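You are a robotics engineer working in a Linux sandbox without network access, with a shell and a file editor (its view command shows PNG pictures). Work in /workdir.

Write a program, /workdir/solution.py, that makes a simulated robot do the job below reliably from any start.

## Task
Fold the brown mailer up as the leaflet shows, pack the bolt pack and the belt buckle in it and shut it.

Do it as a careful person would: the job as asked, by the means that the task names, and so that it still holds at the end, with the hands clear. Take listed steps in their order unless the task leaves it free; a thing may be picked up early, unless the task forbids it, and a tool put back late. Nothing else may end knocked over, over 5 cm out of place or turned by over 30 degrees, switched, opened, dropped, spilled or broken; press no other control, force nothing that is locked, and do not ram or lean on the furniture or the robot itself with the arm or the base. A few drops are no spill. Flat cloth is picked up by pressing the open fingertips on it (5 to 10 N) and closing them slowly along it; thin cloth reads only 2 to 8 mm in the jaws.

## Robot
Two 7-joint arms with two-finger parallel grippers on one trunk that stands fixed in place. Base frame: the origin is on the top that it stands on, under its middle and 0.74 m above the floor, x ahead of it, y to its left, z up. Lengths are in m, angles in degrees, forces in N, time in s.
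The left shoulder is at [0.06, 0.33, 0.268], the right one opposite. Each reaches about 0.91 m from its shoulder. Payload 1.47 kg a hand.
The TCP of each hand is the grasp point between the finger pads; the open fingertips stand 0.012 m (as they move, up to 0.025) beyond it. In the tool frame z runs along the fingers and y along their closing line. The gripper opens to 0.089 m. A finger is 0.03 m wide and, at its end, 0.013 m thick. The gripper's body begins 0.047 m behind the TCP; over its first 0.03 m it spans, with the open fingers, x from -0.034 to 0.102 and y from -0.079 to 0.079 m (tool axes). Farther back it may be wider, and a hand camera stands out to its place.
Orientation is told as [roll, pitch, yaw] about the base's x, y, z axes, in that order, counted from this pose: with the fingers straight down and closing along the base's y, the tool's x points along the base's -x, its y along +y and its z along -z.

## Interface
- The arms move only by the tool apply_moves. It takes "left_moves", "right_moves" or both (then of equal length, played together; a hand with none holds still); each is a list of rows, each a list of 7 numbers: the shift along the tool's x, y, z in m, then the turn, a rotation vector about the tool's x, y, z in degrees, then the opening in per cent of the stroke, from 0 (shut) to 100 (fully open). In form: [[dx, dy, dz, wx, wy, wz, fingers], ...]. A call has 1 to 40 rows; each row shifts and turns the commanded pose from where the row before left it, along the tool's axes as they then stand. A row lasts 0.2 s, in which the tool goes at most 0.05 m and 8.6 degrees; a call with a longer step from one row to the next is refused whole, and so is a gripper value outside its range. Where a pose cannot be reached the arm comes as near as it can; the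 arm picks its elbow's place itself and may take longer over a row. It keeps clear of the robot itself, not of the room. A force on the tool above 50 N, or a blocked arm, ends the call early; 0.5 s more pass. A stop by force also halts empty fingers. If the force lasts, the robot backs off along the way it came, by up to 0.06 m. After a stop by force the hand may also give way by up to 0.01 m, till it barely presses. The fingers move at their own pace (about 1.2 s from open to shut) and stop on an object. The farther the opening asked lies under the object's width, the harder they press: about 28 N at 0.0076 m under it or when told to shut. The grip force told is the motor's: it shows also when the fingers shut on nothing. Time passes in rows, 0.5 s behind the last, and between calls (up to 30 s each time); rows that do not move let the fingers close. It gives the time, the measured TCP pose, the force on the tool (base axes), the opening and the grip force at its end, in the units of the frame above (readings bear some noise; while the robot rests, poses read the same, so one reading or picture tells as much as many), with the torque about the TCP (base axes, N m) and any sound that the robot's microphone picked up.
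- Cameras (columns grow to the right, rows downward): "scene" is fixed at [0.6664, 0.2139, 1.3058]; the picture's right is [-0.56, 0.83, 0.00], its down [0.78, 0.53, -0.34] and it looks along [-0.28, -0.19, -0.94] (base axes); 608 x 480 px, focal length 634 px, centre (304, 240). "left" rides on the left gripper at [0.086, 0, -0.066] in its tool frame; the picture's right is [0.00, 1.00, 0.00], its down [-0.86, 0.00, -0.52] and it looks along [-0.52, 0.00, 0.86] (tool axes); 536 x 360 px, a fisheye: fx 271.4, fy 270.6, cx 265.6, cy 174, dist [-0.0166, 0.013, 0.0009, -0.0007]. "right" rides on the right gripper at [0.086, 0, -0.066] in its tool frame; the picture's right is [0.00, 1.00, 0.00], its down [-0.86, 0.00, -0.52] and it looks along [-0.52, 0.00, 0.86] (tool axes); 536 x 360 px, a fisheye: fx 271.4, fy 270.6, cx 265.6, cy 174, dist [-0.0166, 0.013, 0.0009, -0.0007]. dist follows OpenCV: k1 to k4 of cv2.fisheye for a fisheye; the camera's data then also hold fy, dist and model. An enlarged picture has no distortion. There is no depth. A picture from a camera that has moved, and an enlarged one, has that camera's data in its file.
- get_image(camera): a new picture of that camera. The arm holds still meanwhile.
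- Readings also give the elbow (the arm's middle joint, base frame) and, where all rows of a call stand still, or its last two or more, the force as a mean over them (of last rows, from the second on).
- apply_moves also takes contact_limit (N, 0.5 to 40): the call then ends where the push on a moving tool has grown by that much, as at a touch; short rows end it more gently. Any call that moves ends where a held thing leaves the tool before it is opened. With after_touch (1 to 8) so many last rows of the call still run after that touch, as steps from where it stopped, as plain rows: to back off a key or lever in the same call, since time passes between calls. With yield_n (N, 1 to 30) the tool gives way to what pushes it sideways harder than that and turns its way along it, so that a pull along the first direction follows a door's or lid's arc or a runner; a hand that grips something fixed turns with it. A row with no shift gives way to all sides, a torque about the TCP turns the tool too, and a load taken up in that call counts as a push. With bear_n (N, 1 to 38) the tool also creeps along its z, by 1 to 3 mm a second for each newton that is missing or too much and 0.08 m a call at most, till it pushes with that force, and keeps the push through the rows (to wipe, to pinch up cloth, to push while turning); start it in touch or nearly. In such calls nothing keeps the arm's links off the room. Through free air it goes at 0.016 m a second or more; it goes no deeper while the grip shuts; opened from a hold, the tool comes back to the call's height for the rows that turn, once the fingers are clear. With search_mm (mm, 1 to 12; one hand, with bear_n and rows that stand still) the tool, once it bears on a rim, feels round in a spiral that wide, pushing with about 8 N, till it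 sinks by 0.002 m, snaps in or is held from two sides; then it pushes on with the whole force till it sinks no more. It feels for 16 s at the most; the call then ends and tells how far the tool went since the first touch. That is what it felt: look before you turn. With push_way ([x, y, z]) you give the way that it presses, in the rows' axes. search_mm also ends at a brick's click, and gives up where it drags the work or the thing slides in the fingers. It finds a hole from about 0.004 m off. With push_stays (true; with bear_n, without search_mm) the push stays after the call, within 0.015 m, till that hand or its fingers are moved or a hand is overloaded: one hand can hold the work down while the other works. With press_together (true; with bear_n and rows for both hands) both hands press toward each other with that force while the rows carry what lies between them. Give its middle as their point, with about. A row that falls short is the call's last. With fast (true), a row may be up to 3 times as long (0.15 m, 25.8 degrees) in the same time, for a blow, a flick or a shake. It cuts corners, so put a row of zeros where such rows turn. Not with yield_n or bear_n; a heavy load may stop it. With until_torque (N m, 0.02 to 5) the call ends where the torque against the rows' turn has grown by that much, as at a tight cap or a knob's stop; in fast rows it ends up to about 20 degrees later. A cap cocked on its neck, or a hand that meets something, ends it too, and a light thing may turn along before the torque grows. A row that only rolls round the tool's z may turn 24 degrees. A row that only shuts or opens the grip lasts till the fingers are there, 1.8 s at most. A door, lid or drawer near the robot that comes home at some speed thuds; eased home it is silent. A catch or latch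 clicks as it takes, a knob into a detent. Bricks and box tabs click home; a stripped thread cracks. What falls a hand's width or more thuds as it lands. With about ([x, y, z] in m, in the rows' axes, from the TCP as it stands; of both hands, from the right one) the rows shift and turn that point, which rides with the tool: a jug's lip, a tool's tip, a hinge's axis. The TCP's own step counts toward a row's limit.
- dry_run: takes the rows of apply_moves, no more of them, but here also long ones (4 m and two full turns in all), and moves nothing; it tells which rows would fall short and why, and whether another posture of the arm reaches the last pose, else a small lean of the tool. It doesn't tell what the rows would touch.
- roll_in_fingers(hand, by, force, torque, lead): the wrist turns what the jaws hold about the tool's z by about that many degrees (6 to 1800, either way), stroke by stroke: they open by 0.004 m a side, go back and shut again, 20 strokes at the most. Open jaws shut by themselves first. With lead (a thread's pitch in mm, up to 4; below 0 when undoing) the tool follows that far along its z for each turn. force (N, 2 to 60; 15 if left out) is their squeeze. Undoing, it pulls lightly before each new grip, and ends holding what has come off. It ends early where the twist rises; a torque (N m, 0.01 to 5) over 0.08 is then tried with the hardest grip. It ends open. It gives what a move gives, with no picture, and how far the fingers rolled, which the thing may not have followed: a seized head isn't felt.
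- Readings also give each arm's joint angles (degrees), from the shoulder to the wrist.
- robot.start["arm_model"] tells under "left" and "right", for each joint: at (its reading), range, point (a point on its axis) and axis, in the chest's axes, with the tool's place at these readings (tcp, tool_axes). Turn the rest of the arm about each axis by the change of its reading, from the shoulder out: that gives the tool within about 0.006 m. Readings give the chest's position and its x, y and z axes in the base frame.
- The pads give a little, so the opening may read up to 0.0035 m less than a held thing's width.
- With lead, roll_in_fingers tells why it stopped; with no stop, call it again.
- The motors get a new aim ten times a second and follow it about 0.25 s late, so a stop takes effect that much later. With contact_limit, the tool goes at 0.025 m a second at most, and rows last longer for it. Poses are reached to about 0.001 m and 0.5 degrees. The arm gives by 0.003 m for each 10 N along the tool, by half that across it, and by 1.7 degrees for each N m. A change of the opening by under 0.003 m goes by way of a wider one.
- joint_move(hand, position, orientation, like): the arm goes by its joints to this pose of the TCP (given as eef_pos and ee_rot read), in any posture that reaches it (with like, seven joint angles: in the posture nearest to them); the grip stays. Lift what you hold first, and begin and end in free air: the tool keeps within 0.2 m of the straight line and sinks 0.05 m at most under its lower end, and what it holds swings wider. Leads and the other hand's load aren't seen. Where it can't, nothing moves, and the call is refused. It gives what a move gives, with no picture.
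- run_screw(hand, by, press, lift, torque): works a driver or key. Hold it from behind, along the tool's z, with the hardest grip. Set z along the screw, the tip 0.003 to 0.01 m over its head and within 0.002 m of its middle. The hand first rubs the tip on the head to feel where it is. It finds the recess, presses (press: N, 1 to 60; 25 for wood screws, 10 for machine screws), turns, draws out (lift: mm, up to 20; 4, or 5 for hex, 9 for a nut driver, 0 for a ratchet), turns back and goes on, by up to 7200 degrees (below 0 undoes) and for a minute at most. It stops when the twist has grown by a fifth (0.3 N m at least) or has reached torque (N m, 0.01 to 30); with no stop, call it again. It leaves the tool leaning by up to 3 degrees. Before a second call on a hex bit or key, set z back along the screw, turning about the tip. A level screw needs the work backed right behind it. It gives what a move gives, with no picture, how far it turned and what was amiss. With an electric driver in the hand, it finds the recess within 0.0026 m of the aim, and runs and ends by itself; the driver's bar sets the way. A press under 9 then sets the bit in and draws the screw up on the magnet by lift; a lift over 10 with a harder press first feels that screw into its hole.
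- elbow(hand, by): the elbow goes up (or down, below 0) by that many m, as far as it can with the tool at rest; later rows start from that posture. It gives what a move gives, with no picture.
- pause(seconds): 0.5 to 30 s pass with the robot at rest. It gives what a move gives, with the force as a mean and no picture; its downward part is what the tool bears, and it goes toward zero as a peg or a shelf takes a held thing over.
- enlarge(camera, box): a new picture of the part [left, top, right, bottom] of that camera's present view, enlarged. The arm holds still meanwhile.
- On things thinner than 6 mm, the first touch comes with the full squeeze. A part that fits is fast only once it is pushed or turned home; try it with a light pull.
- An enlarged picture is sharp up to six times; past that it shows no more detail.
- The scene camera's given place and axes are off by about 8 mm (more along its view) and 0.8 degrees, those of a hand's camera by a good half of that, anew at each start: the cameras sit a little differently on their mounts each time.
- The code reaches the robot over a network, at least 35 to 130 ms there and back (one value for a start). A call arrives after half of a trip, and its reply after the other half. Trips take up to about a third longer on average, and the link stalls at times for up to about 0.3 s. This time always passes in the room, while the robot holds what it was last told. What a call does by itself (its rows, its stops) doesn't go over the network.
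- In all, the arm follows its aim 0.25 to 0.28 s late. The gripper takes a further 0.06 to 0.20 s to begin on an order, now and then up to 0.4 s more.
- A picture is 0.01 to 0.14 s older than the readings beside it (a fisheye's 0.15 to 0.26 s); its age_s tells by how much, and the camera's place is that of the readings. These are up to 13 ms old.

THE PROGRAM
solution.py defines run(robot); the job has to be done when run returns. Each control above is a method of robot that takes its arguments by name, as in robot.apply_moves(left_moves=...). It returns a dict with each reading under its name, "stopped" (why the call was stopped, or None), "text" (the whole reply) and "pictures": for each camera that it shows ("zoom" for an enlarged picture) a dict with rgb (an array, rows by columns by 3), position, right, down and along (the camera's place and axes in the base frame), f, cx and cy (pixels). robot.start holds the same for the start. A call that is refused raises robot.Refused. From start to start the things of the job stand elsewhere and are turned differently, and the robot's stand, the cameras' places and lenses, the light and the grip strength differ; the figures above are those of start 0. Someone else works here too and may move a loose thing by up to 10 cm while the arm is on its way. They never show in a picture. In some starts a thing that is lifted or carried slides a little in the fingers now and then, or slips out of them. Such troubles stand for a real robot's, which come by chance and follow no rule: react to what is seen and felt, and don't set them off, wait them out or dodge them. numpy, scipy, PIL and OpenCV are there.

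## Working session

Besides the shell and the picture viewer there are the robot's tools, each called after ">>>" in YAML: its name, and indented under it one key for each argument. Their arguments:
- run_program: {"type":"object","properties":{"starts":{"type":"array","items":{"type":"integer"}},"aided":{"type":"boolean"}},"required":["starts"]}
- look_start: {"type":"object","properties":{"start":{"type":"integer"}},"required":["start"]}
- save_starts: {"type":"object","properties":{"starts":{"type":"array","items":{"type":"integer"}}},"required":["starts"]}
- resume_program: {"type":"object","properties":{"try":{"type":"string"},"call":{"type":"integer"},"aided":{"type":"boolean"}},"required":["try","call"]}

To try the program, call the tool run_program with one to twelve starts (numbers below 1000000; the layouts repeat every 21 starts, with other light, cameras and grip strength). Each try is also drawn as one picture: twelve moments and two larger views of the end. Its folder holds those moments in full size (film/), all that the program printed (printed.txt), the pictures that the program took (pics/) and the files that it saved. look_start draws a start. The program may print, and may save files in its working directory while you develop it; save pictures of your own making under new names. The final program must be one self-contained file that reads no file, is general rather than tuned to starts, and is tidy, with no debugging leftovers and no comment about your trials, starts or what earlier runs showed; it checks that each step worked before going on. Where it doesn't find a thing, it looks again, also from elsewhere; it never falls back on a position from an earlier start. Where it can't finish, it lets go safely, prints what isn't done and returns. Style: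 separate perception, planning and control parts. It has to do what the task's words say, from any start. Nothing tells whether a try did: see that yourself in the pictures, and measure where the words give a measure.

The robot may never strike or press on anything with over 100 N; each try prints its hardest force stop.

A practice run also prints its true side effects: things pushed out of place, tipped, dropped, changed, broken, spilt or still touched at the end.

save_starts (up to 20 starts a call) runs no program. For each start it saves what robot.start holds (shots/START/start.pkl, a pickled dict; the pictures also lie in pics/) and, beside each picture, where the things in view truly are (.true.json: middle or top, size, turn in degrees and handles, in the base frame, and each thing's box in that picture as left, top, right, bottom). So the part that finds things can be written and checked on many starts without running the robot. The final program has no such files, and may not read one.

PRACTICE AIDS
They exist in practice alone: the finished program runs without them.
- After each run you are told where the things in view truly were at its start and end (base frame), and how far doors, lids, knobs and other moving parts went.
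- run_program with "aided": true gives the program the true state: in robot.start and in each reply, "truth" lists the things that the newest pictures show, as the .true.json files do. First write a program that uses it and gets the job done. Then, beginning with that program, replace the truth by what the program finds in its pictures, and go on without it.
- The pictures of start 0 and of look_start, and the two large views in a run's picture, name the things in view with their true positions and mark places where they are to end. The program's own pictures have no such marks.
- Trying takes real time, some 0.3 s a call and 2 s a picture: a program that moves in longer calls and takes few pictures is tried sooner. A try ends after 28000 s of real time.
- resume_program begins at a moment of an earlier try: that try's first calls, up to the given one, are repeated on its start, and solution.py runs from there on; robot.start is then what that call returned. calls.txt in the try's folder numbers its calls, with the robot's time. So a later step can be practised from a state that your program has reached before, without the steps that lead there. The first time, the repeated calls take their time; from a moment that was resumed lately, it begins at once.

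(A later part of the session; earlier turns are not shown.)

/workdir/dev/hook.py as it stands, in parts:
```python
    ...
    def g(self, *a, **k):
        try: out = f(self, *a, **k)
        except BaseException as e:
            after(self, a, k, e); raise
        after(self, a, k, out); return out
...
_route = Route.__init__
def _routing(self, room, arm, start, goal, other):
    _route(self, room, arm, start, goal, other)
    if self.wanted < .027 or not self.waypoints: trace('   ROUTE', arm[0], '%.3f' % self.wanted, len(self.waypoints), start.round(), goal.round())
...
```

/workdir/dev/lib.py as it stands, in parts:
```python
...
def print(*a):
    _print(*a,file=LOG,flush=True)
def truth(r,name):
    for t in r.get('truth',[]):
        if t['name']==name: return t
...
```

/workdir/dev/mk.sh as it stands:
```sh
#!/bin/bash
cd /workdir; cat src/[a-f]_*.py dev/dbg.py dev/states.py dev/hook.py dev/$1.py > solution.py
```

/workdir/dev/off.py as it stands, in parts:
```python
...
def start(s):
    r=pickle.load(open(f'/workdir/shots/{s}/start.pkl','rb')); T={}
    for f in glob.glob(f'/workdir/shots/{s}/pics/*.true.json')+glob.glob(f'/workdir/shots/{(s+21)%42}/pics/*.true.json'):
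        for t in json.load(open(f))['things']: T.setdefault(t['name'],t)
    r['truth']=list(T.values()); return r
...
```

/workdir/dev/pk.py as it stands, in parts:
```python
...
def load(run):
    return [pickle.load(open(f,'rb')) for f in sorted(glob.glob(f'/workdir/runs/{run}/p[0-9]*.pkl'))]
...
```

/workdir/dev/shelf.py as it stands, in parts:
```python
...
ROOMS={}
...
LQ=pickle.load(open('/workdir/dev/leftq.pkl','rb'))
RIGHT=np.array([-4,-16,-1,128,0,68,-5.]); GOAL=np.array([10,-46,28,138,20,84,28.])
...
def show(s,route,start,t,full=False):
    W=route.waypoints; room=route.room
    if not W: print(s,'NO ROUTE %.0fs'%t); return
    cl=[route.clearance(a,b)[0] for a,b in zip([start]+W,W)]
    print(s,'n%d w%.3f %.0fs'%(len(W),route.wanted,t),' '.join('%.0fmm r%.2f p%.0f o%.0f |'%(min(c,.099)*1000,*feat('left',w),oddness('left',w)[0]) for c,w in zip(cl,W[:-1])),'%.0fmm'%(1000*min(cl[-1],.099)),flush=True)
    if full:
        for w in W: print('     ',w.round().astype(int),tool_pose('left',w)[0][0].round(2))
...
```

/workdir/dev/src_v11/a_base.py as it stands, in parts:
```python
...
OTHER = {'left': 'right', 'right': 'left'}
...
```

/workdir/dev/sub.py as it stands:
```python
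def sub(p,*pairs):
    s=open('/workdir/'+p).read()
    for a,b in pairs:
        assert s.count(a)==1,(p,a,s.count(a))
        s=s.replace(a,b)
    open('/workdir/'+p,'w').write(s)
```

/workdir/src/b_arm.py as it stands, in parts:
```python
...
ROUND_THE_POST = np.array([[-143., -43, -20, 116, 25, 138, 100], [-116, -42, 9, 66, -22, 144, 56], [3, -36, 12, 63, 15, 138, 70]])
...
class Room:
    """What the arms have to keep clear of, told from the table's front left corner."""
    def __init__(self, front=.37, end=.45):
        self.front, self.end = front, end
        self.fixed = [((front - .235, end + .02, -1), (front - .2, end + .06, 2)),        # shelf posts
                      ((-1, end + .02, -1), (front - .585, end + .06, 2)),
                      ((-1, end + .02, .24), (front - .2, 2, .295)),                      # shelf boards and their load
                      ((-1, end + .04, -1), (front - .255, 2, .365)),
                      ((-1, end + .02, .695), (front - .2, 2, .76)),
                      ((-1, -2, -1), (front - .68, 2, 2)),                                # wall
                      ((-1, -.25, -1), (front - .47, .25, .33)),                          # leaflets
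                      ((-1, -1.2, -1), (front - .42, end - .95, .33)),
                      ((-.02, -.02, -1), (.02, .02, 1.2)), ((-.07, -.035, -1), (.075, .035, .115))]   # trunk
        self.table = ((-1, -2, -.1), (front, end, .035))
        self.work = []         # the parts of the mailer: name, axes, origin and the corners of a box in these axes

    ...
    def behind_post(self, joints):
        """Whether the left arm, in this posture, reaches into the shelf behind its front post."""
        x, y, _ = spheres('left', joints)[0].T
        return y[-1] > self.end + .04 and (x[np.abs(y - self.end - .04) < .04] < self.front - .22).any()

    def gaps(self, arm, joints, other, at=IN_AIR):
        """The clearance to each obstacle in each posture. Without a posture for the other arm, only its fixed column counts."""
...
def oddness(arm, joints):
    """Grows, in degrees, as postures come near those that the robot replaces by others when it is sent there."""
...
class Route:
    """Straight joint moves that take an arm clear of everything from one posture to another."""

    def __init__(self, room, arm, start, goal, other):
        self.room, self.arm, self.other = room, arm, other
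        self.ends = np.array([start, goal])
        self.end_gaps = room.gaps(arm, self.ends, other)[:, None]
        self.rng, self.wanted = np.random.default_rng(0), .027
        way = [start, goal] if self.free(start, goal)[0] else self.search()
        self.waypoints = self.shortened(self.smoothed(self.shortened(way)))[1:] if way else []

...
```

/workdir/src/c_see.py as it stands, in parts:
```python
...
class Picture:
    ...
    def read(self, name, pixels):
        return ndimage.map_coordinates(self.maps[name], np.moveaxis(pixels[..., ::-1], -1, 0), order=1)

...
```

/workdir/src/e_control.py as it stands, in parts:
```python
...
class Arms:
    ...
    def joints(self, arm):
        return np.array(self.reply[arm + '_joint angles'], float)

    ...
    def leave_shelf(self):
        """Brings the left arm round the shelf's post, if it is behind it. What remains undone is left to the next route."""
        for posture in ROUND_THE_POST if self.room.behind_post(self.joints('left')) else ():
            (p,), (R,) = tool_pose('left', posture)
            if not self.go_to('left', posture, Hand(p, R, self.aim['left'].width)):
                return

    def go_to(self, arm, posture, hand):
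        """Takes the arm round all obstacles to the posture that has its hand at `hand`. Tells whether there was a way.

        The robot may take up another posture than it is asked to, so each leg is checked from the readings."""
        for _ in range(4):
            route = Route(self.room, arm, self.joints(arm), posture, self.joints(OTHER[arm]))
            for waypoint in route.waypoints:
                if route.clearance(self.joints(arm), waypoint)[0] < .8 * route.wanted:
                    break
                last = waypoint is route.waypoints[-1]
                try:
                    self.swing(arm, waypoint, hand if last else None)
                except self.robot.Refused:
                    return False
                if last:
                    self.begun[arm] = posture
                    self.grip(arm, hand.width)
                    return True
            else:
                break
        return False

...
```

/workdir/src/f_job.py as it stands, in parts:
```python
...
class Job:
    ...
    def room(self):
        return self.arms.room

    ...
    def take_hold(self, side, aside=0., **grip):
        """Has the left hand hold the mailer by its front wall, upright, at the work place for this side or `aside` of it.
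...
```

```bash
cd /workdir; cp -r src dev/src_v12
grep -H "OFF\|ROUTE\|STOP\|SWING\|TROUBLE" runs/076*/log.txt | cut -c10-200; for f in runs/076*/joints.txt; do echo -n "${f:9:10} "; grep "^J l" $f | awk '{printf "%d/%d ", $25*1000, $26*1000}'; echo; done; grep -l . runs/076*/printed.txt | xargs grep -v "^The mailer is folded" | head
```

```text
start104/log.txt:   OFF t30 l way [-50. -17. -27. 116.  -8.  80. 106.] [-63. -23. -22. 115.  12.  84.  91.] [-61. -24. -23. 116.  11.  84.  92.] moved 0.005 gap -0.021 #3 odd 0
start104/log.txt:   OFF t31 l way [-61. -24. -23. 116.  11.  84.  92.] [-68. -29. -28. 118.  16.  91.  88.] [-67. -30. -29. 118.  16.  91.  89.] moved 0.005 gap -0.014 #3 odd 0
start104/log.txt:   OFF t32 l way [-67. -30. -29. 118.  16.  91.  89.] [-78. -36. -29. 123.  19. 102.  74.] [-77. -37. -30. 123.  19. 101.  75.] moved 0.005 gap -0.005 #3 odd 0
start104/log.txt:   OFF t34 l way [-77. -37. -30. 123.  19. 101.  75.] [-85. -40. -26. 126.  22. 126.  84.] [-84. -40. -26. 126.  22. 126.  85.] moved 0.004 gap -0.006 #3 odd 0
start125/log.txt:   ROUTE l 0.018 6 [-132.   43.   94.   96.  -43.   88.  145.] [-143.  -43.  -20.  116.   25.  138.  100.]
start16/log.txt:   OFF t30 l way [-40. -18. -29. 117.  -9.  78. 114.] [-99. -24.   7. 117.  35.  95. 119.] [-95. -24.   4. 118.  33.  94. 120.] moved 0.009 gap -0.009 #2 odd 0
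start33/log.txt:   ROUTE l 0.022 4 [-135.   40.   92.   97.  -40.   86.  140.] [-143.  -43.  -20.  116.   25.  138.  100.]
start35/log.txt:   OFF t30 l way [-35. -20. -37. 111. -12.  85. 111.] [-62. -31. -28. 126.  27.  64. 114.] [-62. -31. -28. 126.  27.  64. 114.] moved 0.001 gap -0.006 #3 odd 0
start38/log.txt:   OFF t34 l way [-128.   56.  101.   97.  -55.   95.  154.] [-135.   40.   82.   86.  -50.   46.   90.] [-134.   37.   79.   86.  -46.   44.   88.] moved 0.012 gap -0.044 #3 
start38/log.txt:   OFF t36 l way [-134.   37.   79.   86.  -46.   44.   88.] [-145.   17.   68.   93.  -68.   58.  126.] [-141.   15.   61.   93.  -65.   55.  125.] moved 0.014 gap -0.027 #3 
start38/log.txt:   OFF t38 l way [-141.   15.   61.   93.  -65.   55.  125.] [-137.  -20.   30.  115.  -28.   99.  101.] [-133.  -20.   27.  115.  -29.  100.  102.] moved 0.007 gap -0.014 #3 
start38/log.txt:   OFF t39 l way [-133.  -20.   27.  115.  -29.  100.  102.] [-142.  -27.   37.  122.  -36.  116.  103.] [-138.  -26.   34.  122.  -37.  117.  105.] moved 0.011 gap -0.014 #3 
start5009/log.txt:   OFF t32 l way [-139.   55.  101.   95.  -54.   96.  142.] [-141.   39.   95.   92.  -48.   79.  127.] [-141.   35.   92.   92.  -44.   77.  125.] moved 0.016 gap -0.029 #
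start5009/log.txt:   OFF t33 l way [-141.   35.   92.   92.  -44.   77.  125.] [-133.   38.   86.   82.  -75.   78.  124.] [-133.   35.   82.   82.  -70.   75.  124.] moved 0.016 gap -0.011 #
start5009/log.txt:   OFF t34 l way [-133.   35.   82.   82.  -70.   75.  124.] [-139.   14.   63.   92.  -65.   92.   89.] [-136.   11.   58.   93.  -63.   90.   88.] moved 0.011 gap -0.015 #
start5009/log.txt:   OFF t36 l way [-136.   11.   58.   93.  -63.   90.   88.] [-144.   -7.   45.  103.  -35.  116.  112.] [-146.   -8.   46.  104.  -34.  115.  112.] moved 0.005 gap -0.003 #
start5009/log.txt:   OFF t37 l way [-146.   -8.   46.  104.  -34.  115.  112.] [-137.  -29.   15.  122.  -16.  129.  111.] [-134.  -28.   13.  122.  -16.  129.  112.] moved 0.007 gap -0.005 #
start5091/log.txt:   ROUTE l 0.021 6 [-132.   45.   88.  105.  -46.   78.  147.] [-143.  -43.  -20.  116.   25.  138.  100.]
start5091/log.txt:   OFF t37 l way [-132.   45.   88.  105.  -46.   78.  147.] [-122.   33.   63.   80.  -18.   45.  149.] [-120.   32.   60.   80.  -14.   45.  146.] moved 0.010 gap 0.004 #3
start5096/log.txt:   OFF t32 l way [ 49. -41. -89.  85. 139. -95. -43.] [ 46. -34. -90.  82. 141. -74. -52.] [ 46. -37. -87.  82. 137. -76. -49.] moved 0.015 gap -0.008 #3 odd 5
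start77/log.txt:   ROUTE l 0.024 3 [-102.   48.   64.   40.  -45.  107.  115.] [-143.  -43.  -20.  116.   25.  138.  100.]
start77/log.txt:   SWING Refused('it found no way there; nothing moved')
start77/log.txt:   OFF t26 l way [-102.   48.   64.   40.  -45.  107.  115.] [-131.   11.   39.  106.   91.  113.   88.] [-102.   48.   64.   40.  -45.  107.  115.] moved 0.293 gap -0.025 #3 
start77/log.txt:   ROUTE l 0.013 4 [-102.   48.   64.   40.  -45.  107.  115.] [  4. -47.  32. 137.  23.  86.  25.]
start77/log.txt:   OFF t46 l way [-102.   48.   64.   40.  -45.  107.  115.] [-115.   21.   34.   85.  -64.   23.  109.] [-117.   21.   37.   85.  -66.   24.  110.] moved 0.004 gap -0.025 #3 
start79/log.txt:   OFF t30 l way [-39. -16. -28. 105.  -8.  90. 114.] [-71. -20. -19. 113.  44.  97. 141.] [-69. -21. -21. 113.  44.  96. 142.] moved 0.005 gap 0.007 #4 odd 0
start96/log.txt:   OFF t30 l way [-88. -15.   2. 116.   1.  80.  95.] [-95. -17.  -4. 117.  42.  79.  88.] [-90. -17.  -9. 118.  41.  78.  88.] moved 0.008 gap -0.040 #3 odd 0
start96/log.txt:   OFF t32 l way [-90. -17.  -9. 118.  41.  78.  88.] [-124.  -37.   -2.  128.   26.  107.   75.] [-120.  -38.   -4.  128.   25.  106.   76.] moved 0.012 gap -0.027 #3 odd 0
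start96/log.txt:   OFF t33 l goal [-120.  -38.   -4.  128.   25.  106.   76.] [-143.  -43.  -20.  116.   25.  138.  100.] [-141.  -44.  -21.  116.   25.  137.  102.] moved 0.008 gap -0.027 #3
start104/j 5/-21 5/-14 5/-5 4/-6 11/44 3/82 3/72 0/56 1/56 1/77 3/100 3/96 1/77 3/75 
start125/j 14/17 6/32 3/20 7/20 14/20 10/21 3/83 3/71 3/58 1/58 2/78 2/101 2/98 4/74 4/73 
start16/jo 9/-9 10/30 18/31 8/30 4/72 6/70 1/59 2/59 1/79 1/92 1/47 3/40 1/40 
start33/jo 9/31 24/36 14/40 6/87 3/83 4/72 2/62 4/62 2/78 2/100 2/96 2/75 4/74 
start35/jo 1/-6 3/10 11/18 6/82 4/73 1/60 2/60 3/79 2/100 2/97 2/73 4/71 
start38/jo 12/-44 14/-27 7/-14 11/-14 8/26 1/50 3/83 5/73 1/61 1/60 2/80 1/100 3/94 3/71 4/68 
start5009/ 16/-29 16/-11 11/-15 5/-3 7/-5 3/35 3/83 4/73 1/61 3/61 2/78 1/102 2/96 1/71 2/68 
start5091/ 10/4 3/34 2/22 3/37 6/34 10/45 8/82 3/73 1/60 5/61 2/77 2/101 3/95 2/75 2/73 
start5096/ 15/-8 7/9 11/25 1/32 8/39 8/43 3/83 4/72 1/60 2/60 3/81 3/100 3/97 4/77 2/74 
start77/jo 293/-25 4/-25 2/21 3/21 2/26 2/60 2/80 2/100 2/94 2/72 4/70 
start79/jo 5/7 7/27 15/34 12/28 6/71 5/70 1/61 2/61 4/79 2/92 3/46 2/41 1/40 
start96/jo 8/-40 12/-27 8/-27 4/83 4/73 1/60 3/60 3/78 4/101 2/98 2/76 4/74 
```

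```bash
cd /workdir; export OMP_NUM_THREADS=1 OPENBLAS_NUM_THREADS=1; cat src/[a-f]_*.py > /tmp/clean.py; python3 - <<'E'
import ast,re
src=open('/tmp/clean.py').read(); tree=ast.parse(src)
names=[n.id for n in ast.walk(tree) if isinstance(n,ast.Name) and isinstance(n.ctx,ast.Load)]+[n.attr for n in ast.walk(tree) if isinstance(n,ast.Attribute) and isinstance(n.ctx,ast.Load)]
S=set(names)
for n in ast.walk(tree):
    if isinstance(n,(ast.FunctionDef,ast.ClassDef)) and n.name not in S and not n.name.startswith('__'): print('unused def',n.name)
    if isinstance(n,(ast.Import,ast.ImportFrom)):
        for a in n.names:
            if (a.asname or a.name) not in S: print('unused import',a.name)
    if isinstance(n,ast.Attribute) and isinstance(n.ctx,ast.Store) and n.attr not in S: print('unused attr',n.attr)
for n in tree.body:
    if isinstance(n,ast.Assign):
        for t in ast.walk(n):
            if isinstance(t,ast.Name) and isinstance(t.ctx,ast.Store) and t.id not in S: print('unused const',t.id)
for f in ast.walk(tree):
    if isinstance(f,ast.FunctionDef):
        L={n.id for n in ast.walk(f) if isinstance(n,ast.Name) and isinstance(n.ctx,ast.Load)}
        for n in ast.walk(f):
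            if isinstance(n,ast.Name) and isinstance(n.ctx,ast.Store) and n.id not in L and n.id!='_': print('unused local',f.name,n.id)
        for a in f.args.args:
            if a.arg not in L and a.arg!='self': print('unused arg',f.name,a.arg)
ls=[len(l) for l in src.splitlines()]; print(len(ls),[(k,sum(x>k for x in ls)) for k in (100,110,120,130,140)])
E
(timeout 500 python3 dev/t19.py "[1,5,9,12,16]" > /tmp/a.txt 2>&1 & timeout 500 python3 dev/t19.py "[3,10,14,17,20]" > /tmp/b.txt 2>&1; wait); cut -c1-200 /tmp/a.txt /tmp/b.txt | tail -30
```

```text
unused def run
1878 [(100, 252), (110, 162), (120, 76), (130, 22), (140, 1)]
1 t=785 cpu=203 gap=0.009 -picturr0 -picturr0 -picturr0 -picturr0 -dragr0 drag 0.125 drag 0 shift 0 (0.06, -0.02) take_hold:l=10 take_hold:l=13 PICK l -20 1 spot PICK l 0 1 box PICK r -20 1 spot PICK 
take_hold:l=15 -take_hl0   why 0.004 [  -3.  -39.   58.  154. -124.  -37.  -49.] [ -18.  -38.   77.  138. -125.  -40.  -38.] J6min 14 J4 138-155 lim 26 fix8=0.023@21/22:s-9 fix9=0.015@1/22:s4
The mailer is folded, packed and shut.
5 t=650 cpu=216 gap=0.015 -picturr0 -picturr0 -picturr0 -picturr0 drag -0.125 take_hold:l=14 shift 0 (0.06, -0.05) PICK r 0 1 box prepare_past:r=15 PICK r 0 1 box -take_hl0   why 0.002 [ 67.   4.  15.
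-take_hl0   why 0.004 [  -9.  -34.   58.  152. -125.  -35.  -54.] [  -5.  -34.   54.  152. -129.  -36.  -50.] J6min 13 J4 152-153 lim 28 
-take_hl0   why 0.004 [  -9.  -34.   58.  152. -125.  -35.  -54.] [  -5.  -34.   54.  152. -129.  -36.  -50.] J6min 13 J4 152-153 lim 28 
-take_hl0   why 0.004 [  -9.  -34.   58.  152. -125.  -35.  -54.] [  -5.  -34.   54.  152. -129.  -36
9 t=731 cpu=130 gap=0.018 drag -0.125 shift 0 (0.06, -0.02) PICK r -20 -1 spot PICK l 0 1 box PICK l 0 1 spot PICK r 0 1 box The mailer is folded, packed and shut.
12 t=737 cpu=140 gap=0.018 drag -0.125 shift 0 (0.06, -0.02) PICK l 20 1 spot PICK l 0 1 box PICK l 0 -1 spot PICK r 0 1 box The mailer is folded, packed and shut.
16 t=734 cpu=79 gap=0.018 drag -0.125 shift 0 (0.06, -0.02) PICK l 0 1 box PICK r 20 1 spot PICK r 0 1 box -take_hl0   why 0.002 [ 67.   4.  15. 132. 152. -28.  44.] [ 60. -13.  15. 146. 167. -27.  24
-take_hl0   why 0.004 [ 64. -11.  12. 146. 162. -25.  31.] [ 62.   2.  20. 132. 155. -30.  41.] J6min 12 J4 132-153 lim 13 fix8=0.004@21/22:s-7
The mailer is folded, packed and shut.
3 t=777 cpu=189 gap=0.009 drag:r=12 drag -0.125 shift 0 (0.06, -0.02) take_hold:l=10 take_hold:l=13 PICK r 0 1 spot PICK l 0 1 box SHOVE r park:l=14 PICK r 0 1 box -take_hl0   why -0.003 [ -19.  -32. 
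take_hold:l=15 -take_hl0   why 0.004 [  -3.  -39.   58.  154. -124.  -37.  -49.] [ -18.  -38.   77.  138. -125.  -40.  -38.] J6min 14 J4 138-155 lim 26 fix8=0.023@21/22:s-9 fix9=0.015@1/22:s4
The mailer is folded, packed and shut.
10 t=710 cpu=278 gap=0.015 drag -0.125 take_hold:l=14 shift 0 (0.06, -0.02) prepare_past:l=15 PICK l 20 1 spot PICK l 0 1 box PICK l -20 -1 spot PICK r 0 1 box -take_hl0   why 0.002 [ 67.   4.  15. 13
-take_hl0   why 0.004 [  -9.  -34.   58.  152. -125.  -35.  -54.] [  -5.  -34.   54.  152. -129.  -36.  -50.] J6min 13 J4 152-153 lim 28 
-take_hl0   why 0.004 [  -9.  -34.   58.  152. -125.  -35.  -54.] [  -5.  -34.   54.  152. -129.  -36.  -50.] J6min 13 J4 152-153 lim 28 
-take_hl0   why 0.004 [  -9.  -34.   58.  152. -125.  -35.  -54.] [  -5.  -34.   54.  152. -129.  -36.  -
14 t=697 cpu=112 gap=0.016 drag -0.125 shift 0 (0.06, -0.02) PICK l 0 1 box PICK l 0 -1 spot PICK r 0 1 box The mailer is folded, packed and shut.
17 t=703 cpu=98 gap=0.008 drag -0.125 shift 0.04 (0.06, -0.02) PICK l 0 1 box PICK l 0 1 box -take_hl0   why 0.001 [ 31. -33.  51. 166.  41.  21. 164.] [ 38. -62.  43. 179.  49.  41. 154.] J6min 0 J4 
-take_hl0   why 0.007 [ 65. -18.   7. 153. 166. -25.  23.] [103.  -6. -21. 140. 151. -29.  45.] J6min 11 J4 138-156 lim 7 fix8=0.007@21/22:s-6
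The mailer is folded, packed and shut.
20 t=705 cpu=89 gap=0.018 drag -0.125 shift 0 (0.06, -0.02) PICK l 0 1 box PICK l 0 1 spot PICK r 0 1 box The mailer is folded, packed and shut.
```

```bash
cd /workdir; python3 - <<'E'
import glob,json,re
seen={}
for f in glob.glob('shots/*/pics/*.true.json'):
    s=int(f.split('/')[1]); d=json.load(open(f))
    for t in (d if isinstance(d,list) else d.get('things',d.get('truth',[]))):
        c=t.get('centre') or t.get('top')
        if c and (c[2]>.1 or c[1]>.5): seen.setdefault((t['name'],tuple(c),str(t.get('size')),t.get('yaw')),set()).add(s%21)
for k,v in sorted(seen.items()): print(k,sorted(v))
E
```

```text
('ear defenders', (-0.04, 1.0, 0.332), '[0.126, 0.191, 0.082]', 90.0) [16]
('ear defenders', (-0.04, 1.05, 0.332), '[0.126, 0.191, 0.082]', 90.0) [9, 12, 17, 20]
('safety goggles', (-0.04, 0.7, 0.328), '[0.164, 0.159, 0.076]', 90.0) [16]
('safety goggles', (-0.04, 0.75, 0.328), '[0.164, 0.159, 0.076]', 90.0) [9, 12, 14, 17, 20]
```

```bash
cd /workdir; export OMP_NUM_THREADS=1 OPENBLAS_NUM_THREADS=1; python3 - <<'E'
exec(open('dev/sub.py').read())
sub('src/b_arm.py',("((-1, end + .04, -1), (front - .255, 2, .365)),","((-1, end + .11, -1), (front - .32, 2, .368)),"),
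("def __init__(self, room, arm, start, goal, other):","def __init__(self, room, arm, start, goal, other, attempt=0):"),
("self.rng, self.wanted = np.random.default_rng(0), .027","self.rng, self.wanted = np.random.default_rng(attempt), .027"))
sub('src/e_control.py',("""        for _ in range(4):
            route = Route(self.room, arm, self.joints(arm), posture, self.joints(OTHER[arm]))
""","""        for attempt in range(4):
            route = Route(self.room, arm, self.joints(arm), posture, self.joints(OTHER[arm]), attempt)
"""),("""                except self.robot.Refused:
                    return False
                if last:""","""                except self.robot.Refused:
                    if last:
                        return False
                    break
                if last:"""))
sub('dev/hook.py',("def _routing(self, room, arm, start, goal, other):\n    _route(self, room, arm, start, goal, other)","def _routing(self, room, arm, start, goal, other, attempt=0):\n    _route(self, room, arm, start, goal, other, attempt)"))
E
grep -n "Route" dev/fake.py dev/t19.py dev/t38.py | cut -c1-150
cat > dev/t132.py <<'E'
exec(open('/workdir/dev/shelf.py').read()); ROOMS[9]=(.369,.54)
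for s in eval(sys.argv[1]):
    q=LQ[s]; room=Room(*ROOMS[s%21])
    if not room.behind_post(q): continue
    t=time.time(); r=Route(room,'left',q,ROUND_THE_POST[0],RIGHT); print('start %.3f#%d'%(r.end_gaps[:,0,0].min(),r.end_gaps[:,0,0].argmin()),end=' ')
    if r.waypoints:
        W=[q]+r.waypoints; g=np.concatenate([room.gaps('left',np.linspace(a,b,20),RIGHT) for a,b in zip(W,W[1:])],1); print((g.min(1)[:5]*1000).round().astype(int),end=' ')
    show(s,r,q,time.time()-t)
E
(python3 dev/t132.py "(SH+[5028,5091,5049,5070])[::2]" > /tmp/a.txt &  python3 dev/t132.py "(SH+[5028,5091,5049,5070])[1::2]" > /tmp/b.txt; wait); cat /tmp/a.txt /tmp/b.txt | sed 's/ r0\.[0-9]* p[0-9]*//g'
```

```text
dev/t19.py:38:    P=[]; _ri=Route.__init__
dev/t19.py:43:    Route.__init__=ri
start 0.009#0 [ 9 56 10 25 39] 5028 n4 w0.026 6s 39mm o0 | 40mm o0 | 29mm o0 | 71mm
start 0.008#0 [ 8 46 32 29 30] 5070 n2 w0.027 3s 29mm o0 | 46mm
start 0.000#3 [33 41 14  0 37] 5009 n7 w0.027 7s 49mm o0 | 49mm o0 | 49mm o0 | 37mm o0 | 33mm o3 | 33mm o15 | 34mm
start 0.038#2 [41 40 36 51 40] 33 n4 w0.027 4s 36mm o0 | 40mm o0 | 40mm o10 | 61mm
start 0.001#2 [17 33  1 16 29] 96 n4 w0.022 6s 32mm o0 | 29mm o0 | 31mm o0 | 31mm
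start 0.039#2 [40 39 34 39 24] 5010 n4 w0.024 8s 34mm o0 | 38mm o0 | 24mm o1 | 39mm
start -0.005#4 [18 42 70 28 -5] 5052 n3 w0.027 2s 29mm o0 | 38mm o0 | 42mm
start 0.004#2 [20 47  4 19 38] 5094 n3 w0.027 2s 38mm o0 | 40mm o6 | 42mm
start -0.006#3 [19 30 23 -6 25] 77 n5 w0.023 7s 25mm o0 | 26mm o0 | 28mm o0 | 30mm o0 | 48mm
start -0.001#2 [30 30 -2 14 29] 5096 n6 w0.024 9s 34mm o19 | 34mm o5 | 30mm o0 | 36mm o0 | 29mm o14 | 32mm
start 0.033#0 [33 51 40 37 51] 80 n5 w0.027 7s 40mm o0 | 40mm o0 | 50mm o2 | 51mm o2 | 63mm
start 0.008#0 [ 8 33 31 32 28] 5036 n3 w0.027 5s 28mm o0 | 32mm o1 | 33mm
start 0.007#0 [ 7 32 36 29 28] 5078 n3 w0.026 6s 28mm o0 | 28mm o0 | 29mm
start -0.007#2 [ 7 26 -7  8 39] 83 n3 w0.020 7s 34mm o1 | 31mm o0 | 26mm
start 0.034#0 [34 35 42 43 42] 125 n5 w0.027 5s 42mm o0 | 42mm o0 | 41mm o0 | 35mm o0 | 41mm
start 0.008#4 [ 9 37 51 48  8] 5060 n3 w0.024 5s 49mm o0 | 37mm o0 | 49mm
start 0.009#0 [ 9 56 10 25 39] 5028 n4 w0.026 6s 39mm o0 | 40mm o0 | 29mm o0 | 71mm
start -0.023#3 [ 31  32  26 -23  31] 5049 n6 w0.027 6s 52mm o5 | 47mm o0 | 31mm o0 | 31mm o0 | 32mm o0 | 45mm
start -0.023#3 [ 31  32  26 -23  31] 5049 n6 w0.027 6s 52mm o5 | 47mm o0 | 31mm o0 | 31mm o0 | 32mm o0 | 45mm
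start 0.010#2 [36 46 10 24 45] 5091 n4 w0.021 7s 55mm o0 | 30mm o0 | 44mm o0 | 44mm
start 0.009#0 [ 9 22 49 34 21] 12 n2 w0.013 9s 21mm o0 | 22mm
start 0.013#2 [20 44 13 22 31] 75 n3 w0.027 3s 31mm o0 | 31mm o0 | 44mm
start -0.000#2 [21 32  0 15 42] 117 n4 w0.027 7s 42mm o0 | 32mm o3 | 41mm o0 | 42mm
start -0.011#2 [ 24  29 -11   4  28] 5031 n3 w0.027 3s 35mm o0 | 28mm o3 | 40mm
start -0.014#2 [ 21  48 -14   1  46] 5073 n4 w0.027 3s 46mm o0 | 46mm o0 | 49mm o0 | 48mm
start 0.010#0 [10 52 24 27 33] 35 n3 w0.027 6s 27mm o0 | 27mm o0 | 53mm
start 0.034#0 [34 40 32 34 32] 5033 n5 w0.025 7s 32mm o0 | 32mm o0 | 40mm o0 | 41mm o0 | 41mm
start -0.010#2 [ 15  27 -10  25  28] 16 n2 w0.020 6s 48mm o3 | 27mm
start 0.006#4 [14 34 52 30  6] 79 n3 w0.027 3s 33mm o0 | 30mm o10 | 29mm
start -0.025#3 [ 38  38  26 -25  37] 38 n4 w0.027 5s 55mm o5 | 38mm o0 | 37mm o43 | 40mm
start 0.033#0 [33 45 47 38 56] 101 n5 w0.027 5s 47mm o0 | 53mm o0 | 51mm o0 | 45mm o0 | 68mm
start -0.000#4 [ 7 46 64 40  0] 5057 n3 w0.027 2s 40mm o0 | 50mm o0 | 46mm
start 0.007#4 [ 7 44 58 46  7] 20 n3 w0.027 3s 51mm o0 | 46mm o6 | 41mm
start -0.003#2 [10 28 -3 12 32] 104 n5 w0.027 5s 32mm o0 | 32mm o0 | 28mm o0 | 28mm o0 | 40mm
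start 0.001#2 [ 7 42  1 15 36] 5018 n3 w0.027 4s 36mm o0 | 36mm o0 | 42mm
start 0.034#0 [34 34 33 41 33] 5081 n4 w0.022 7s 33mm o0 | 42mm o0 | 33mm o0 | 36mm
start 0.010#2 [36 46 10 24 45] 5091 n4 w0.021 7s 55mm o0 | 30mm o0 | 44mm o0 | 44mm
start 0.008#0 [ 8 46 32 29 30] 5070 n2 w0.027 3s 29mm o0 | 46mm
```

```bash
cd /workdir; export OMP_NUM_THREADS=1 OPENBLAS_NUM_THREADS=1; python3 - <<'E'
exec(open('dev/sub.py').read())
sub('src/e_control.py',("""        for attempt in range(4):
            route = Route(self.room, arm, self.joints(arm), posture, self.joints(OTHER[arm]), attempt)
""","""        for attempt in range(5):
            route = Route(self.room, arm, self.joints(arm), posture, self.joints(OTHER[arm]), attempt)
            if attempt < 2 and any(oddness(arm, waypoint)[0] > 15 for waypoint in route.waypoints[:-1]):
                continue
"""),("The robot may take up another posture than it is asked to, so each leg is checked from the readings.","The robot may take up another posture than it is asked to, so plain ones are preferred and each leg is checked."))
E
cat dev/t19.py | cut -c1-220; grep -n "^5 " -A8 /tmp/a.txt | cut -c1-400; grep -n "def carry_stroke" -A22 src/d_strokes.py; grep -n "OVER_ITEMS =" -B1 -A1 src/d_strokes.py; grep -h "take_hold.*no way" runs/07[0-3]*/log.txt | wc -l
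```

```text
# kinematic dry run of the whole job on saved starts
exec(open("/workdir/dev/off.py").read()); exec(open("/workdir/dev/fake.py").read()); import time,io,contextlib
from multiprocessing import Pool
def one(s):
    global table_edge,fit,search,locate_mailer,locate_item,best_postures
    R=Fake(s,physics=False); r=start(s); T={n:truth(r,n) for n in('brown mailer','bolt pack','belt buckle')}; buf=io.StringIO(); seen=set(); t0=time.time(); low={}
    for n in T:
        if T[n] is None: T[n]={'centre':[.2,.38 if 'buck' in n else -.25],'yaw':30}
    def put(b,n):
        if n not in seen: b.put(Frame(*T[n]['centre'][:2],T[n]['yaw'])); seen.add(n)
        return True
    table_edge=lambda p,a,o:CORNER[s%21][a]; fit=lambda *a,**k:1; search=lambda m,*a:put(m,'brown mailer'); locate_mailer=lambda *a:True; locate_item=lambda it,*a:put(it,it.name)
    Eyes.picture=lambda e,a:None; Arms.feel=lambda *a:None; Arms.opening=lambda a,h:max(.003,a.reply[h+'_gripper_width']) if a.reply[h+'_gripper_width']<.03 else .03
    _am=R.apply_moves
    def am(**k):
        o=_am(**k); o['text']='heard: click, click'
        if k.get('contact_limit')==2.: o['stopped']='changed by as much'
        return o
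    R.apply_moves=am
    def prep(a,arm,*st,**k):
        who=sys._getframe(1).f_code.co_name
        q0=a.joints(arm); t1=time.time()
        try: o=_prep(a,arm,*st,**k)
        except NoWay:
            print('-'+who[:6]+arm[0]+'%.0f'%(time.time()-t1),end=' ')
            if who=='park': print(np.round(q0))
            if who not in('pictures','prepare_past','drag','park'): why(a.room,arm,sum(st[0].values(),[]),a.joints(arm),a.joints(OTHER[arm]))
            raise
        c=comfort(a.room,arm,follow(arm,a.joints(arm),sum(o.values(),[]))[0],a.joints(OTHER[arm]),k.get('at',AT_WORK))[0]
        if os.environ.get('V') and arm[0] in os.environ['V']: print('\n',who,arm[0],np.round(q0),'->',np.round(a.joints(arm)),'%.0f %.1fs'%(1000*c,time.time()-t1),end='')
        if c<.015: print('%s:%s=%.0f'%(who,arm[0],1000*c),end=' ')
        if who=='prepare_past': f=sys._getframe(2).f_locals; print(*(('PICK',arm[0],f['lean'],f['way'],'box' if f['packed'] else 'spot') if 'lean' in f else ('SHOVE',arm[0])),end=' ')
        if who=='drag': print('drag',sys._getframe(1).f_locals['u'],end=' ')
        if who=='take_hold' and not low: low[1]=1; print('shift',sys._getframe(1).f_locals['self'].shift,sys._getframe(1).f_locals['self'].bulge,end=' ')
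        return o
    Arms.prepare=prep
    import copy
    P=[]; _ri=Route.__init__
    def ri(r,room,arm,a,b,other):
        t1=time.time(); _ri(r,room,arm,a,b,other); f=sys._getframe(1); names=[]
        while f: names.append(f.f_code.co_name); f=f.f_back
        P.append(dict(s=s,room=copy.deepcopy(room.__dict__),arm=arm,a=a,b=b,other=other,w=r.waypoints,t=time.time()-t1,who=[n for n in names if n not in('go_to','prepare','prep')][:2]))
    Route.__init__=ri
    with contextlib.redirect_stdout(buf): run(R)
    pickle.dump(P,open('/tmp/routes_%d.pkl'%s,'wb'))
    return '%d t=%.0f cpu=%.0f gap=%.3f '%(s,R.t,time.time()-t0,R.mingap)+buf.getvalue().strip()[:3000 if os.environ.get('V') else 700]
if __name__=='__main__':
    for o in Pool(2,maxtasksperchild=1).imap(one,eval(sys.argv[1])): print(o,flush=True)
104:def carry_stroke(frames, angle, grip):
105-    """Grips the front wall, which stands at about `angle`, and slides the mailer through the frames."""
106-    start = holder(frames[0], 86, .05, **grip).shifted(frames[0].axes @ (0, -.04 * cos(angle), 0))
107-    end = holder(frames[-1], 86, .04, **grip)
108-    return dict(approach=[start.backed(.07), start],
109-                carry=[holder(frame, 90, **grip) for frame in frames],
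110-                leave=[holder(frames[-1], 86, **grip), end, end.backed(.08)])
111-
112-
113-def lid_stroke(box, start, **ways):
114-    """Pinches the lid's wing and leads the back wall and the lid from `start` through these pairs of their angles."""
115-    def pinch(angles, width=0.):
116-        return box.hand(on_lid(.108, *angles, .072), U, slant(angles[1]), width)
117-    first, last = pinch(start, .04), pinch(ways['ease'][-1], .04)
118-    return dict(approach=[first.backed(.05).shifted(.08 * UP), first.backed(.05), first],
119-                **{name: [pinch(angles) for angles in way] for name, way in ways.items()}, leave=[last, last.backed(.06)])
120-
121-
122-def back_wall_stroke(box, wall, lid):
123-    """Folds the back wall as far as it goes, by way of the lid."""
124-    return lid_stroke(box, (wall, lid), lift=np.linspace((wall, lid), (70, 70), 8),
125-                      fold=[(a, 75) for a in (80, 90, 100, 110, 120, 130, 140, 148, 154)],
126-                      ease=[(140, 73), (125, 68), (105, 62), (88, 55)])
6-
7:OVER_ITEMS = dict(reach=.036)          # a grip on the front wall that stays above what is packed
8-
19
```

```bash
cd /workdir; export OMP_NUM_THREADS=1 OPENBLAS_NUM_THREADS=1; sed -i 's/def ri(r,room,arm,a,b,other):/def ri(r,room,arm,a,b,other,at=0):/; s/_ri(r,room,arm,a,b,other);/_ri(r,room,arm,a,b,other,at);/' dev/t19.py; grep -c "take_hold.*no way" runs/07[0-3]*/log.txt runs/06[24]*/log.txt | grep -v ":0"; grep -h -A3 "STEP 16" runs/073*/log.txt | cut -c1-150 | head -50; grep -n "def holder" -A10 src/d_strokes.py; V=l timeout 550 python3 dev/t19.py "[5,16]" | cut -c1-170 | grep -v "pictures\|park" | tail -40
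```

```text
runs/070_start107/log.txt:1
runs/070_start115/log.txt:1
runs/073_start120/log.txt:2
runs/073_start121/log.txt:2
runs/073_start122/log.txt:1
runs/073_start123/log.txt:3
runs/073_start125/log.txt:1
runs/073_start128/log.txt:2
runs/073_start129/log.txt:4
runs/073_start130/log.txt:2
STEP 16 folding the second wing t829 
  t832 r prepare park<take_hold [  6 -16   2 126   0  70   7]
  t847 l go_to<prepare  F[-1 -1  0] w0.0505 M0.293,-0.072,-59  
  t847 l prepare take_hold<fold_wing [ -35   50  108  153  -81   55 -111]
--
STEP 16 folding the second wing t1059 
  t1062 r prepare park<take_hold [-102   35  123  125  -29   78   33]
  t1069 l go_to<prepare  F[0 0 0] w0.0497 M0.291,-0.066,-63  
  t1069 l prepare take_hold<fold_wing [ -25  -32   79  139 -124  -36  -50]
--
STEP 16 folding the second wing t1265 
  t1268 r prepare park<take_hold [-103   34  124  125  -29   77   33]
  t1277 l go_to<prepare  F[ 0  0 -1] w0.0495 M0.292,-0.069,-63  
  t1277 l prepare take_hold<fold_wing [ -26  -32   80  138 -123  -36  -50]
--
STEP 16 folding the second wing t942 
  t945 r prepare park<take_hold [-23 -18  27 126   9  71   0]
  t956 l go_to<prepare  F[0 0 0] w0.0501 M0.292,-0.071,-60  
  t956 l prepare take_hold<fold_wing [ -36   51  108  154  -81   55 -112]
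--
STEP 16 folding the second wing t1288 
  t1290 r prepare park<take_hold [-24 -18  28 126   9  71  -1]
  t1303 l go_to<prepare  F[0 1 0] w0.0500 M0.288,-0.068,-60  
  t1303 l prepare take_hold<fold_wing [ -36   50  108  154  -81   55 -112]
--
STEP 16 folding the second wing t935 
  t938 r prepare park<take_hold [-21 -18  25 126   8  71   0]
  t950 l go_to<prepare  F[0 1 0] w0.0499 M0.289,-0.051,-60  
  t950 l prepare take_hold<fold_wing [ -34   69  108  157  -88   72 -111]
--
STEP 16 folding the second wing t1031 
  t1033 r prepare park<take_hold [-104   34  124  125  -28   77   32]
  t1040 l go_to<prepare  F[0 0 0] w0.0499 M0.264,-0.070,-59  
  t1040 l prepare take_hold<fold_wing [ -21  -33   82  136 -130  -35  -32]
--
STEP 16 folding the second wing t1132 
  t1140 r prepare park<take_hold [-98  38 121 124 -33  80  36]
  t1152 l go_to<prepare  F[0 0 0] w0.0495 M0.301,-0.065,-64  
  t1152 l prepare take_hold<fold_wing [ -27  -27   80  138 -128  -33  -49]
--
STEP 16 folding the second wing t1476 
  t1478 r prepare park<take_hold [  72  -30  -54  125  -25   76 -151]
  t1487 l go_to<prepare  F[-1  0  0] w0.0498 M0.256,-0.072,-60  
  t1487 l prepare take_hold<fold_wing [ -19  -34   81  137 -129  -36  -33]
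--
STEP 16 folding the second wing t1098 
  t1100 r prepare park<take_hold [ 28 -17 -19 126  -5  70  12]
  t1108 l go_to<prepare  F[-1  0  0] w0.0500 M0.288,-0.068,-61  
  t1108 l prepare take_hold<fold_wing [ -26  -34   81  138 -123  -37  -46]
99:def holder(box, angle, width=0., u=-.046, reach=.028, lean=22):
100-    """The hand that holds the mailer by its front wall and leans away from the side that is worked on."""
101-    return box.hand(on_front_wall(u, angle, reach), slant(180 - angle) * cos(lean) - U * sin(lean), -U, width)
102-
103-
104-def carry_stroke(frames, angle, grip):
105-    """Grips the front wall, which stands at about `angle`, and slides the mailer through the frames."""
106-    start = holder(frames[0], 86, .05, **grip).shifted(frames[0].axes @ (0, -.04 * cos(angle), 0))
107-    end = holder(frames[-1], 86, .04, **grip)
108-    return dict(approach=[start.backed(.07), start],
109-                carry=[holder(frame, 90, **grip) for frame in frames],
5 t=651 cpu=103 gap=0.015 -picturr0 -picturr0 -picturr0 -picturr0 
 take_hold l [-45. -24.  45. 125.  17.  73.  -8.] -> [ 63.  24.  -2. 102.  -2.  59. -68.] 14 2.8stake_hold:l=14 shift 0 (0.06, -0.05) 
 take_hold l [-57. -25.  45. 126.  18.  73. -20.] -> [ -27.  -30.   87.  135. -130.  -33.  -35.] 23 0.5s
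 take_hold l [-45. -24.  45. 126.  18.  73.  -8.] -> [ 49.   0.  22. 137. 155. -25.  60.] 26 1.8s
-take_hl0   why 0.004 [  -9.  -34.   58.  152. -125.  -35.  -54.] [  -5.  -34.   54.  152. -129.  -36.  -50.] J6min 13 J4 152-153 lim 28 
-take_hl0   why 0.004 [  -9.  -34.   58.  152. -125.  -35.  -54.] [  -5.  -34.   54.  152. -129.  -36.  -50.] J6min 13 J4 152-153 lim 28 
-take_hl0   why 0.004 [  -9.  -34.   58.  152. -125.  -35.  -54.] [  -5.  -34.   54.  152. -129.  -36.  -50.] J6min 13 J4 152-153 lim 28 
-take_hl0   why 0.004 [  -9.  -34.   58.  152. -125.  -35.  -54.] [  -5.  -34.   54.  152. -129.  -36.  -50.] J6min 13 J4 152-153 lim 28 
-take_hl0   why 0.004 [  -9.  -34.   58.  152. -125.  -35.  -54.] [  -5.  -34.   54.  152. -129.  -36.  -50.] J6min 13 J4 152-153 lim 28 
-take_hl0   why 0.004 [  -9.  -34.   58.  152. -125.  -35.  -54.] [  -5.  -34.   54.  152. -129.  -36.  -50.] J6min 13 J4 152-153 lim 28 
Trouble in packing the belt buckle: the mailer does not come to its work place
Trouble in packing the belt buckle: the belt buckle is out of reach
Trouble in packing the belt buckle: the belt buckle is out of reach
Trouble in packing the belt buckle: the belt buckle is out of reach
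Trouble in packing the belt buckl
 take_hold l [  0. -17.  -4. 126.  -1.  70.  -3.] -> [-17.  38.  81. 120. -44.  67. -43.] 40 0.3sshift 0 (0.06, -0.02) 
 take_hold l [-50. -22.  40. 126.  15.  72. -17.] -> [ -32.   48.  106.  153.  -82.   53. -108.] 39 0.7s
 take_hold l [-57. -25.  45. 126.  18.  73. -20.] -> [ -37.   97.  106.  158. -100.   97.  -94.] 32 2.0s
 prepare_past l [-50. -22.  40. 126.  15.  72. -17.] -> [  57.   64.   39.   42.  -35.   82. -151.] 30 1.5sPICK l 0 1 box 

 take_hold l [  2. -16.   4. 126.   1.  70.   6.] -> [-10.  59. 109. 157.  96. -73.  94.] 20 3.2s

 take_hold l [-37. -21.  39. 126.  14.  72.  -5.] -> [ -32.   58.  107.  154.  -84.   63. -111.] 40 1.7s
 shut l [-50. -22.  40. 126.  15.  72. -17.] -> [-5. 56. 32. 92. 27. 87. 41.] 40 0.4s
```

```bash
cd /workdir; export OMP_NUM_THREADS=1 OPENBLAS_NUM_THREADS=1; grep -n "def step_aside" -A14 src/d_strokes.py; grep -n "def work_place" -A8 src/d_strokes.py; grep -n "def cramped" -A12 src/d_strokes.py; grep -n "def well_packed" -A10 src/d_strokes.py; grep -n "def free_spots" -A16 src/d_strokes.py; grep -h "truly, at the start\|room" /dev/null runs/*start89/printed.txt | head -2; V=lr timeout 550 python3 dev/t19.py "[5]" > /tmp/a.txt;  python3 - <<'E'
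exec(open("/workdir/dev/off.py").read())
r=start(5); print([truth(r,n) and (truth(r,n)['centre'],truth(r,n)['yaw']) for n in('brown mailer','bolt pack','belt buckle')])
E
ls -d runs/*start{5,26,47,68,89,110} 2>/dev/null
```

```text
285:def step_aside(room, shift, item):
286-    """How far beside its work place the mailer leaves enough room for a hand round this item."""
287-    def gap(aside):
288-        return min(box_gap(work_place(room, 1, shift + aside).from_base(hand), *TRAY).min(), .04)
289-    hand = item.frame.to_base([(item.grip + along, across, 0) for along in (-.025, .025) for across in (-.08, 0, .08)])
290-    return 0 if item.level else max((0, -.04, .04, -.08, .08), key=gap)
291-
292-
293-def cramped(box, item, others):
294-    """Whether a wall of the mailer or another item is where a finger has to go."""
295-    fingers = item.frame.to_base([(item.grip, across, .01) for across in (-.04, .04)])
296-    if item.level:
297-        return (np.abs(box.from_base(fingers)[:, :2]) > (.084, .054)).any()
298-    return any(cdist(fingers, other.rim()[:, 0]).min() < .02 for other in others if not other.level)
299-
31:def work_place(room, side, shift):
32-    """Where the mailer stands while this side is worked on: its flap then overhangs the table's edge."""
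33-    if side > 0:
34-        return Frame(min(.29, room.front - .06), shift - .07, -60)
35-    return Frame(room.front - .092, shift - .085, 147)
36-
37-
38-def way_round(room, box, items):
39-    """The shift of the work places and the bulge of the slide to the first, such that the card keeps clear of the items."""
293:def cramped(box, item, others):
294-    """Whether a wall of the mailer or another item is where a finger has to go."""
295-    fingers = item.frame.to_base([(item.grip, across, .01) for across in (-.04, .04)])
296-    if item.level:
297-        return (np.abs(box.from_base(fingers)[:, :2]) > (.084, .054)).any()
298-    return any(cdist(fingers, other.rim()[:, 0]).min() < .02 for other in others if not other.level)
299-
300-
301-def free_spots(room, box, item, others):
302-    """Places on the table from where the item is easily packed, whichever way it lies."""
303-    front = min(.29, room.front - .065)
304-    spots = [(front, box.y + .27), (.21, box.y + .24), (front, box.y + .33), (front, box.y - .23), (front, box.y - .29)]
305-    return [spot for spot in spots if np.linalg.norm(spot - item.values[:2]) > .03
279:def well_packed(box, item):
280-    """Whether the item lies in the mailer, clear of the tuck flap, of the lid's wings and, if it is tall, of the holding hand."""
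281-    outline = box.from_base(item.rim()[:, 0])[:, :2]
282-    return (outline > (-.073 if item.size[2] < .03 else -.025, -.053)).all() and (outline < (.073, .064)).all()
283-
284-
285-def step_aside(room, shift, item):
286-    """How far beside its work place the mailer leaves enough room for a hand round this item."""
287-    def gap(aside):
288-        return min(box_gap(work_place(room, 1, shift + aside).from_base(hand), *TRAY).min(), .04)
289-    hand = item.frame.to_base([(item.grip + along, across, 0) for along in (-.025, .025) for across in (-.08, 0, .08)])
301:def free_spots(room, box, item, others):
302-    """Places on the table from where the item is easily packed, whichever way it lies."""
303-    front = min(.29, room.front - .065)
304-    spots = [(front, box.y + .27), (.21, box.y + .24), (front, box.y + .33), (front, box.y - .23), (front, box.y - .29)]
305-    return [spot for spot in spots if np.linalg.norm(spot - item.values[:2]) > .03
306-            and all(np.linalg.norm(spot - other.values[:2]) > .12 for other in others)]
307-
308-
309-def shove_strokes(room, box, item, others):
310-    """Groups of ways to push an item that cannot be gripped, with the shut fingers; those towards a free spot come first."""
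311-    def stroke(azimuth, back, camera):
312-        along = bearing(azimuth, 0)
313-        behind = ((item.frame.origin - item.rim()[:, 0]) @ along).max()
314-        first, last = (Frame(0, 0, 0).hand(item.frame.origin + (by - behind) * along + .009 * UP, back, camera) for by in (-.028, .07))
315-        return dict(approach=[first.shifted(.09 * UP)], down=[first], push=[last], leave=[last.shifted(.09 * UP - .01 * along)])
316-
317-    def distance_left(azimuth):
[([0.247, -0.052, 0.002], 83.0), ([0.245, -0.397, 0.009], 102.0), ([0.228, 0.222, 0.011], -164.0)]
runs/039_start5
runs/048_start5
runs/063_start89
runs/070_start110
runs/071_start110
runs/072_start110
```

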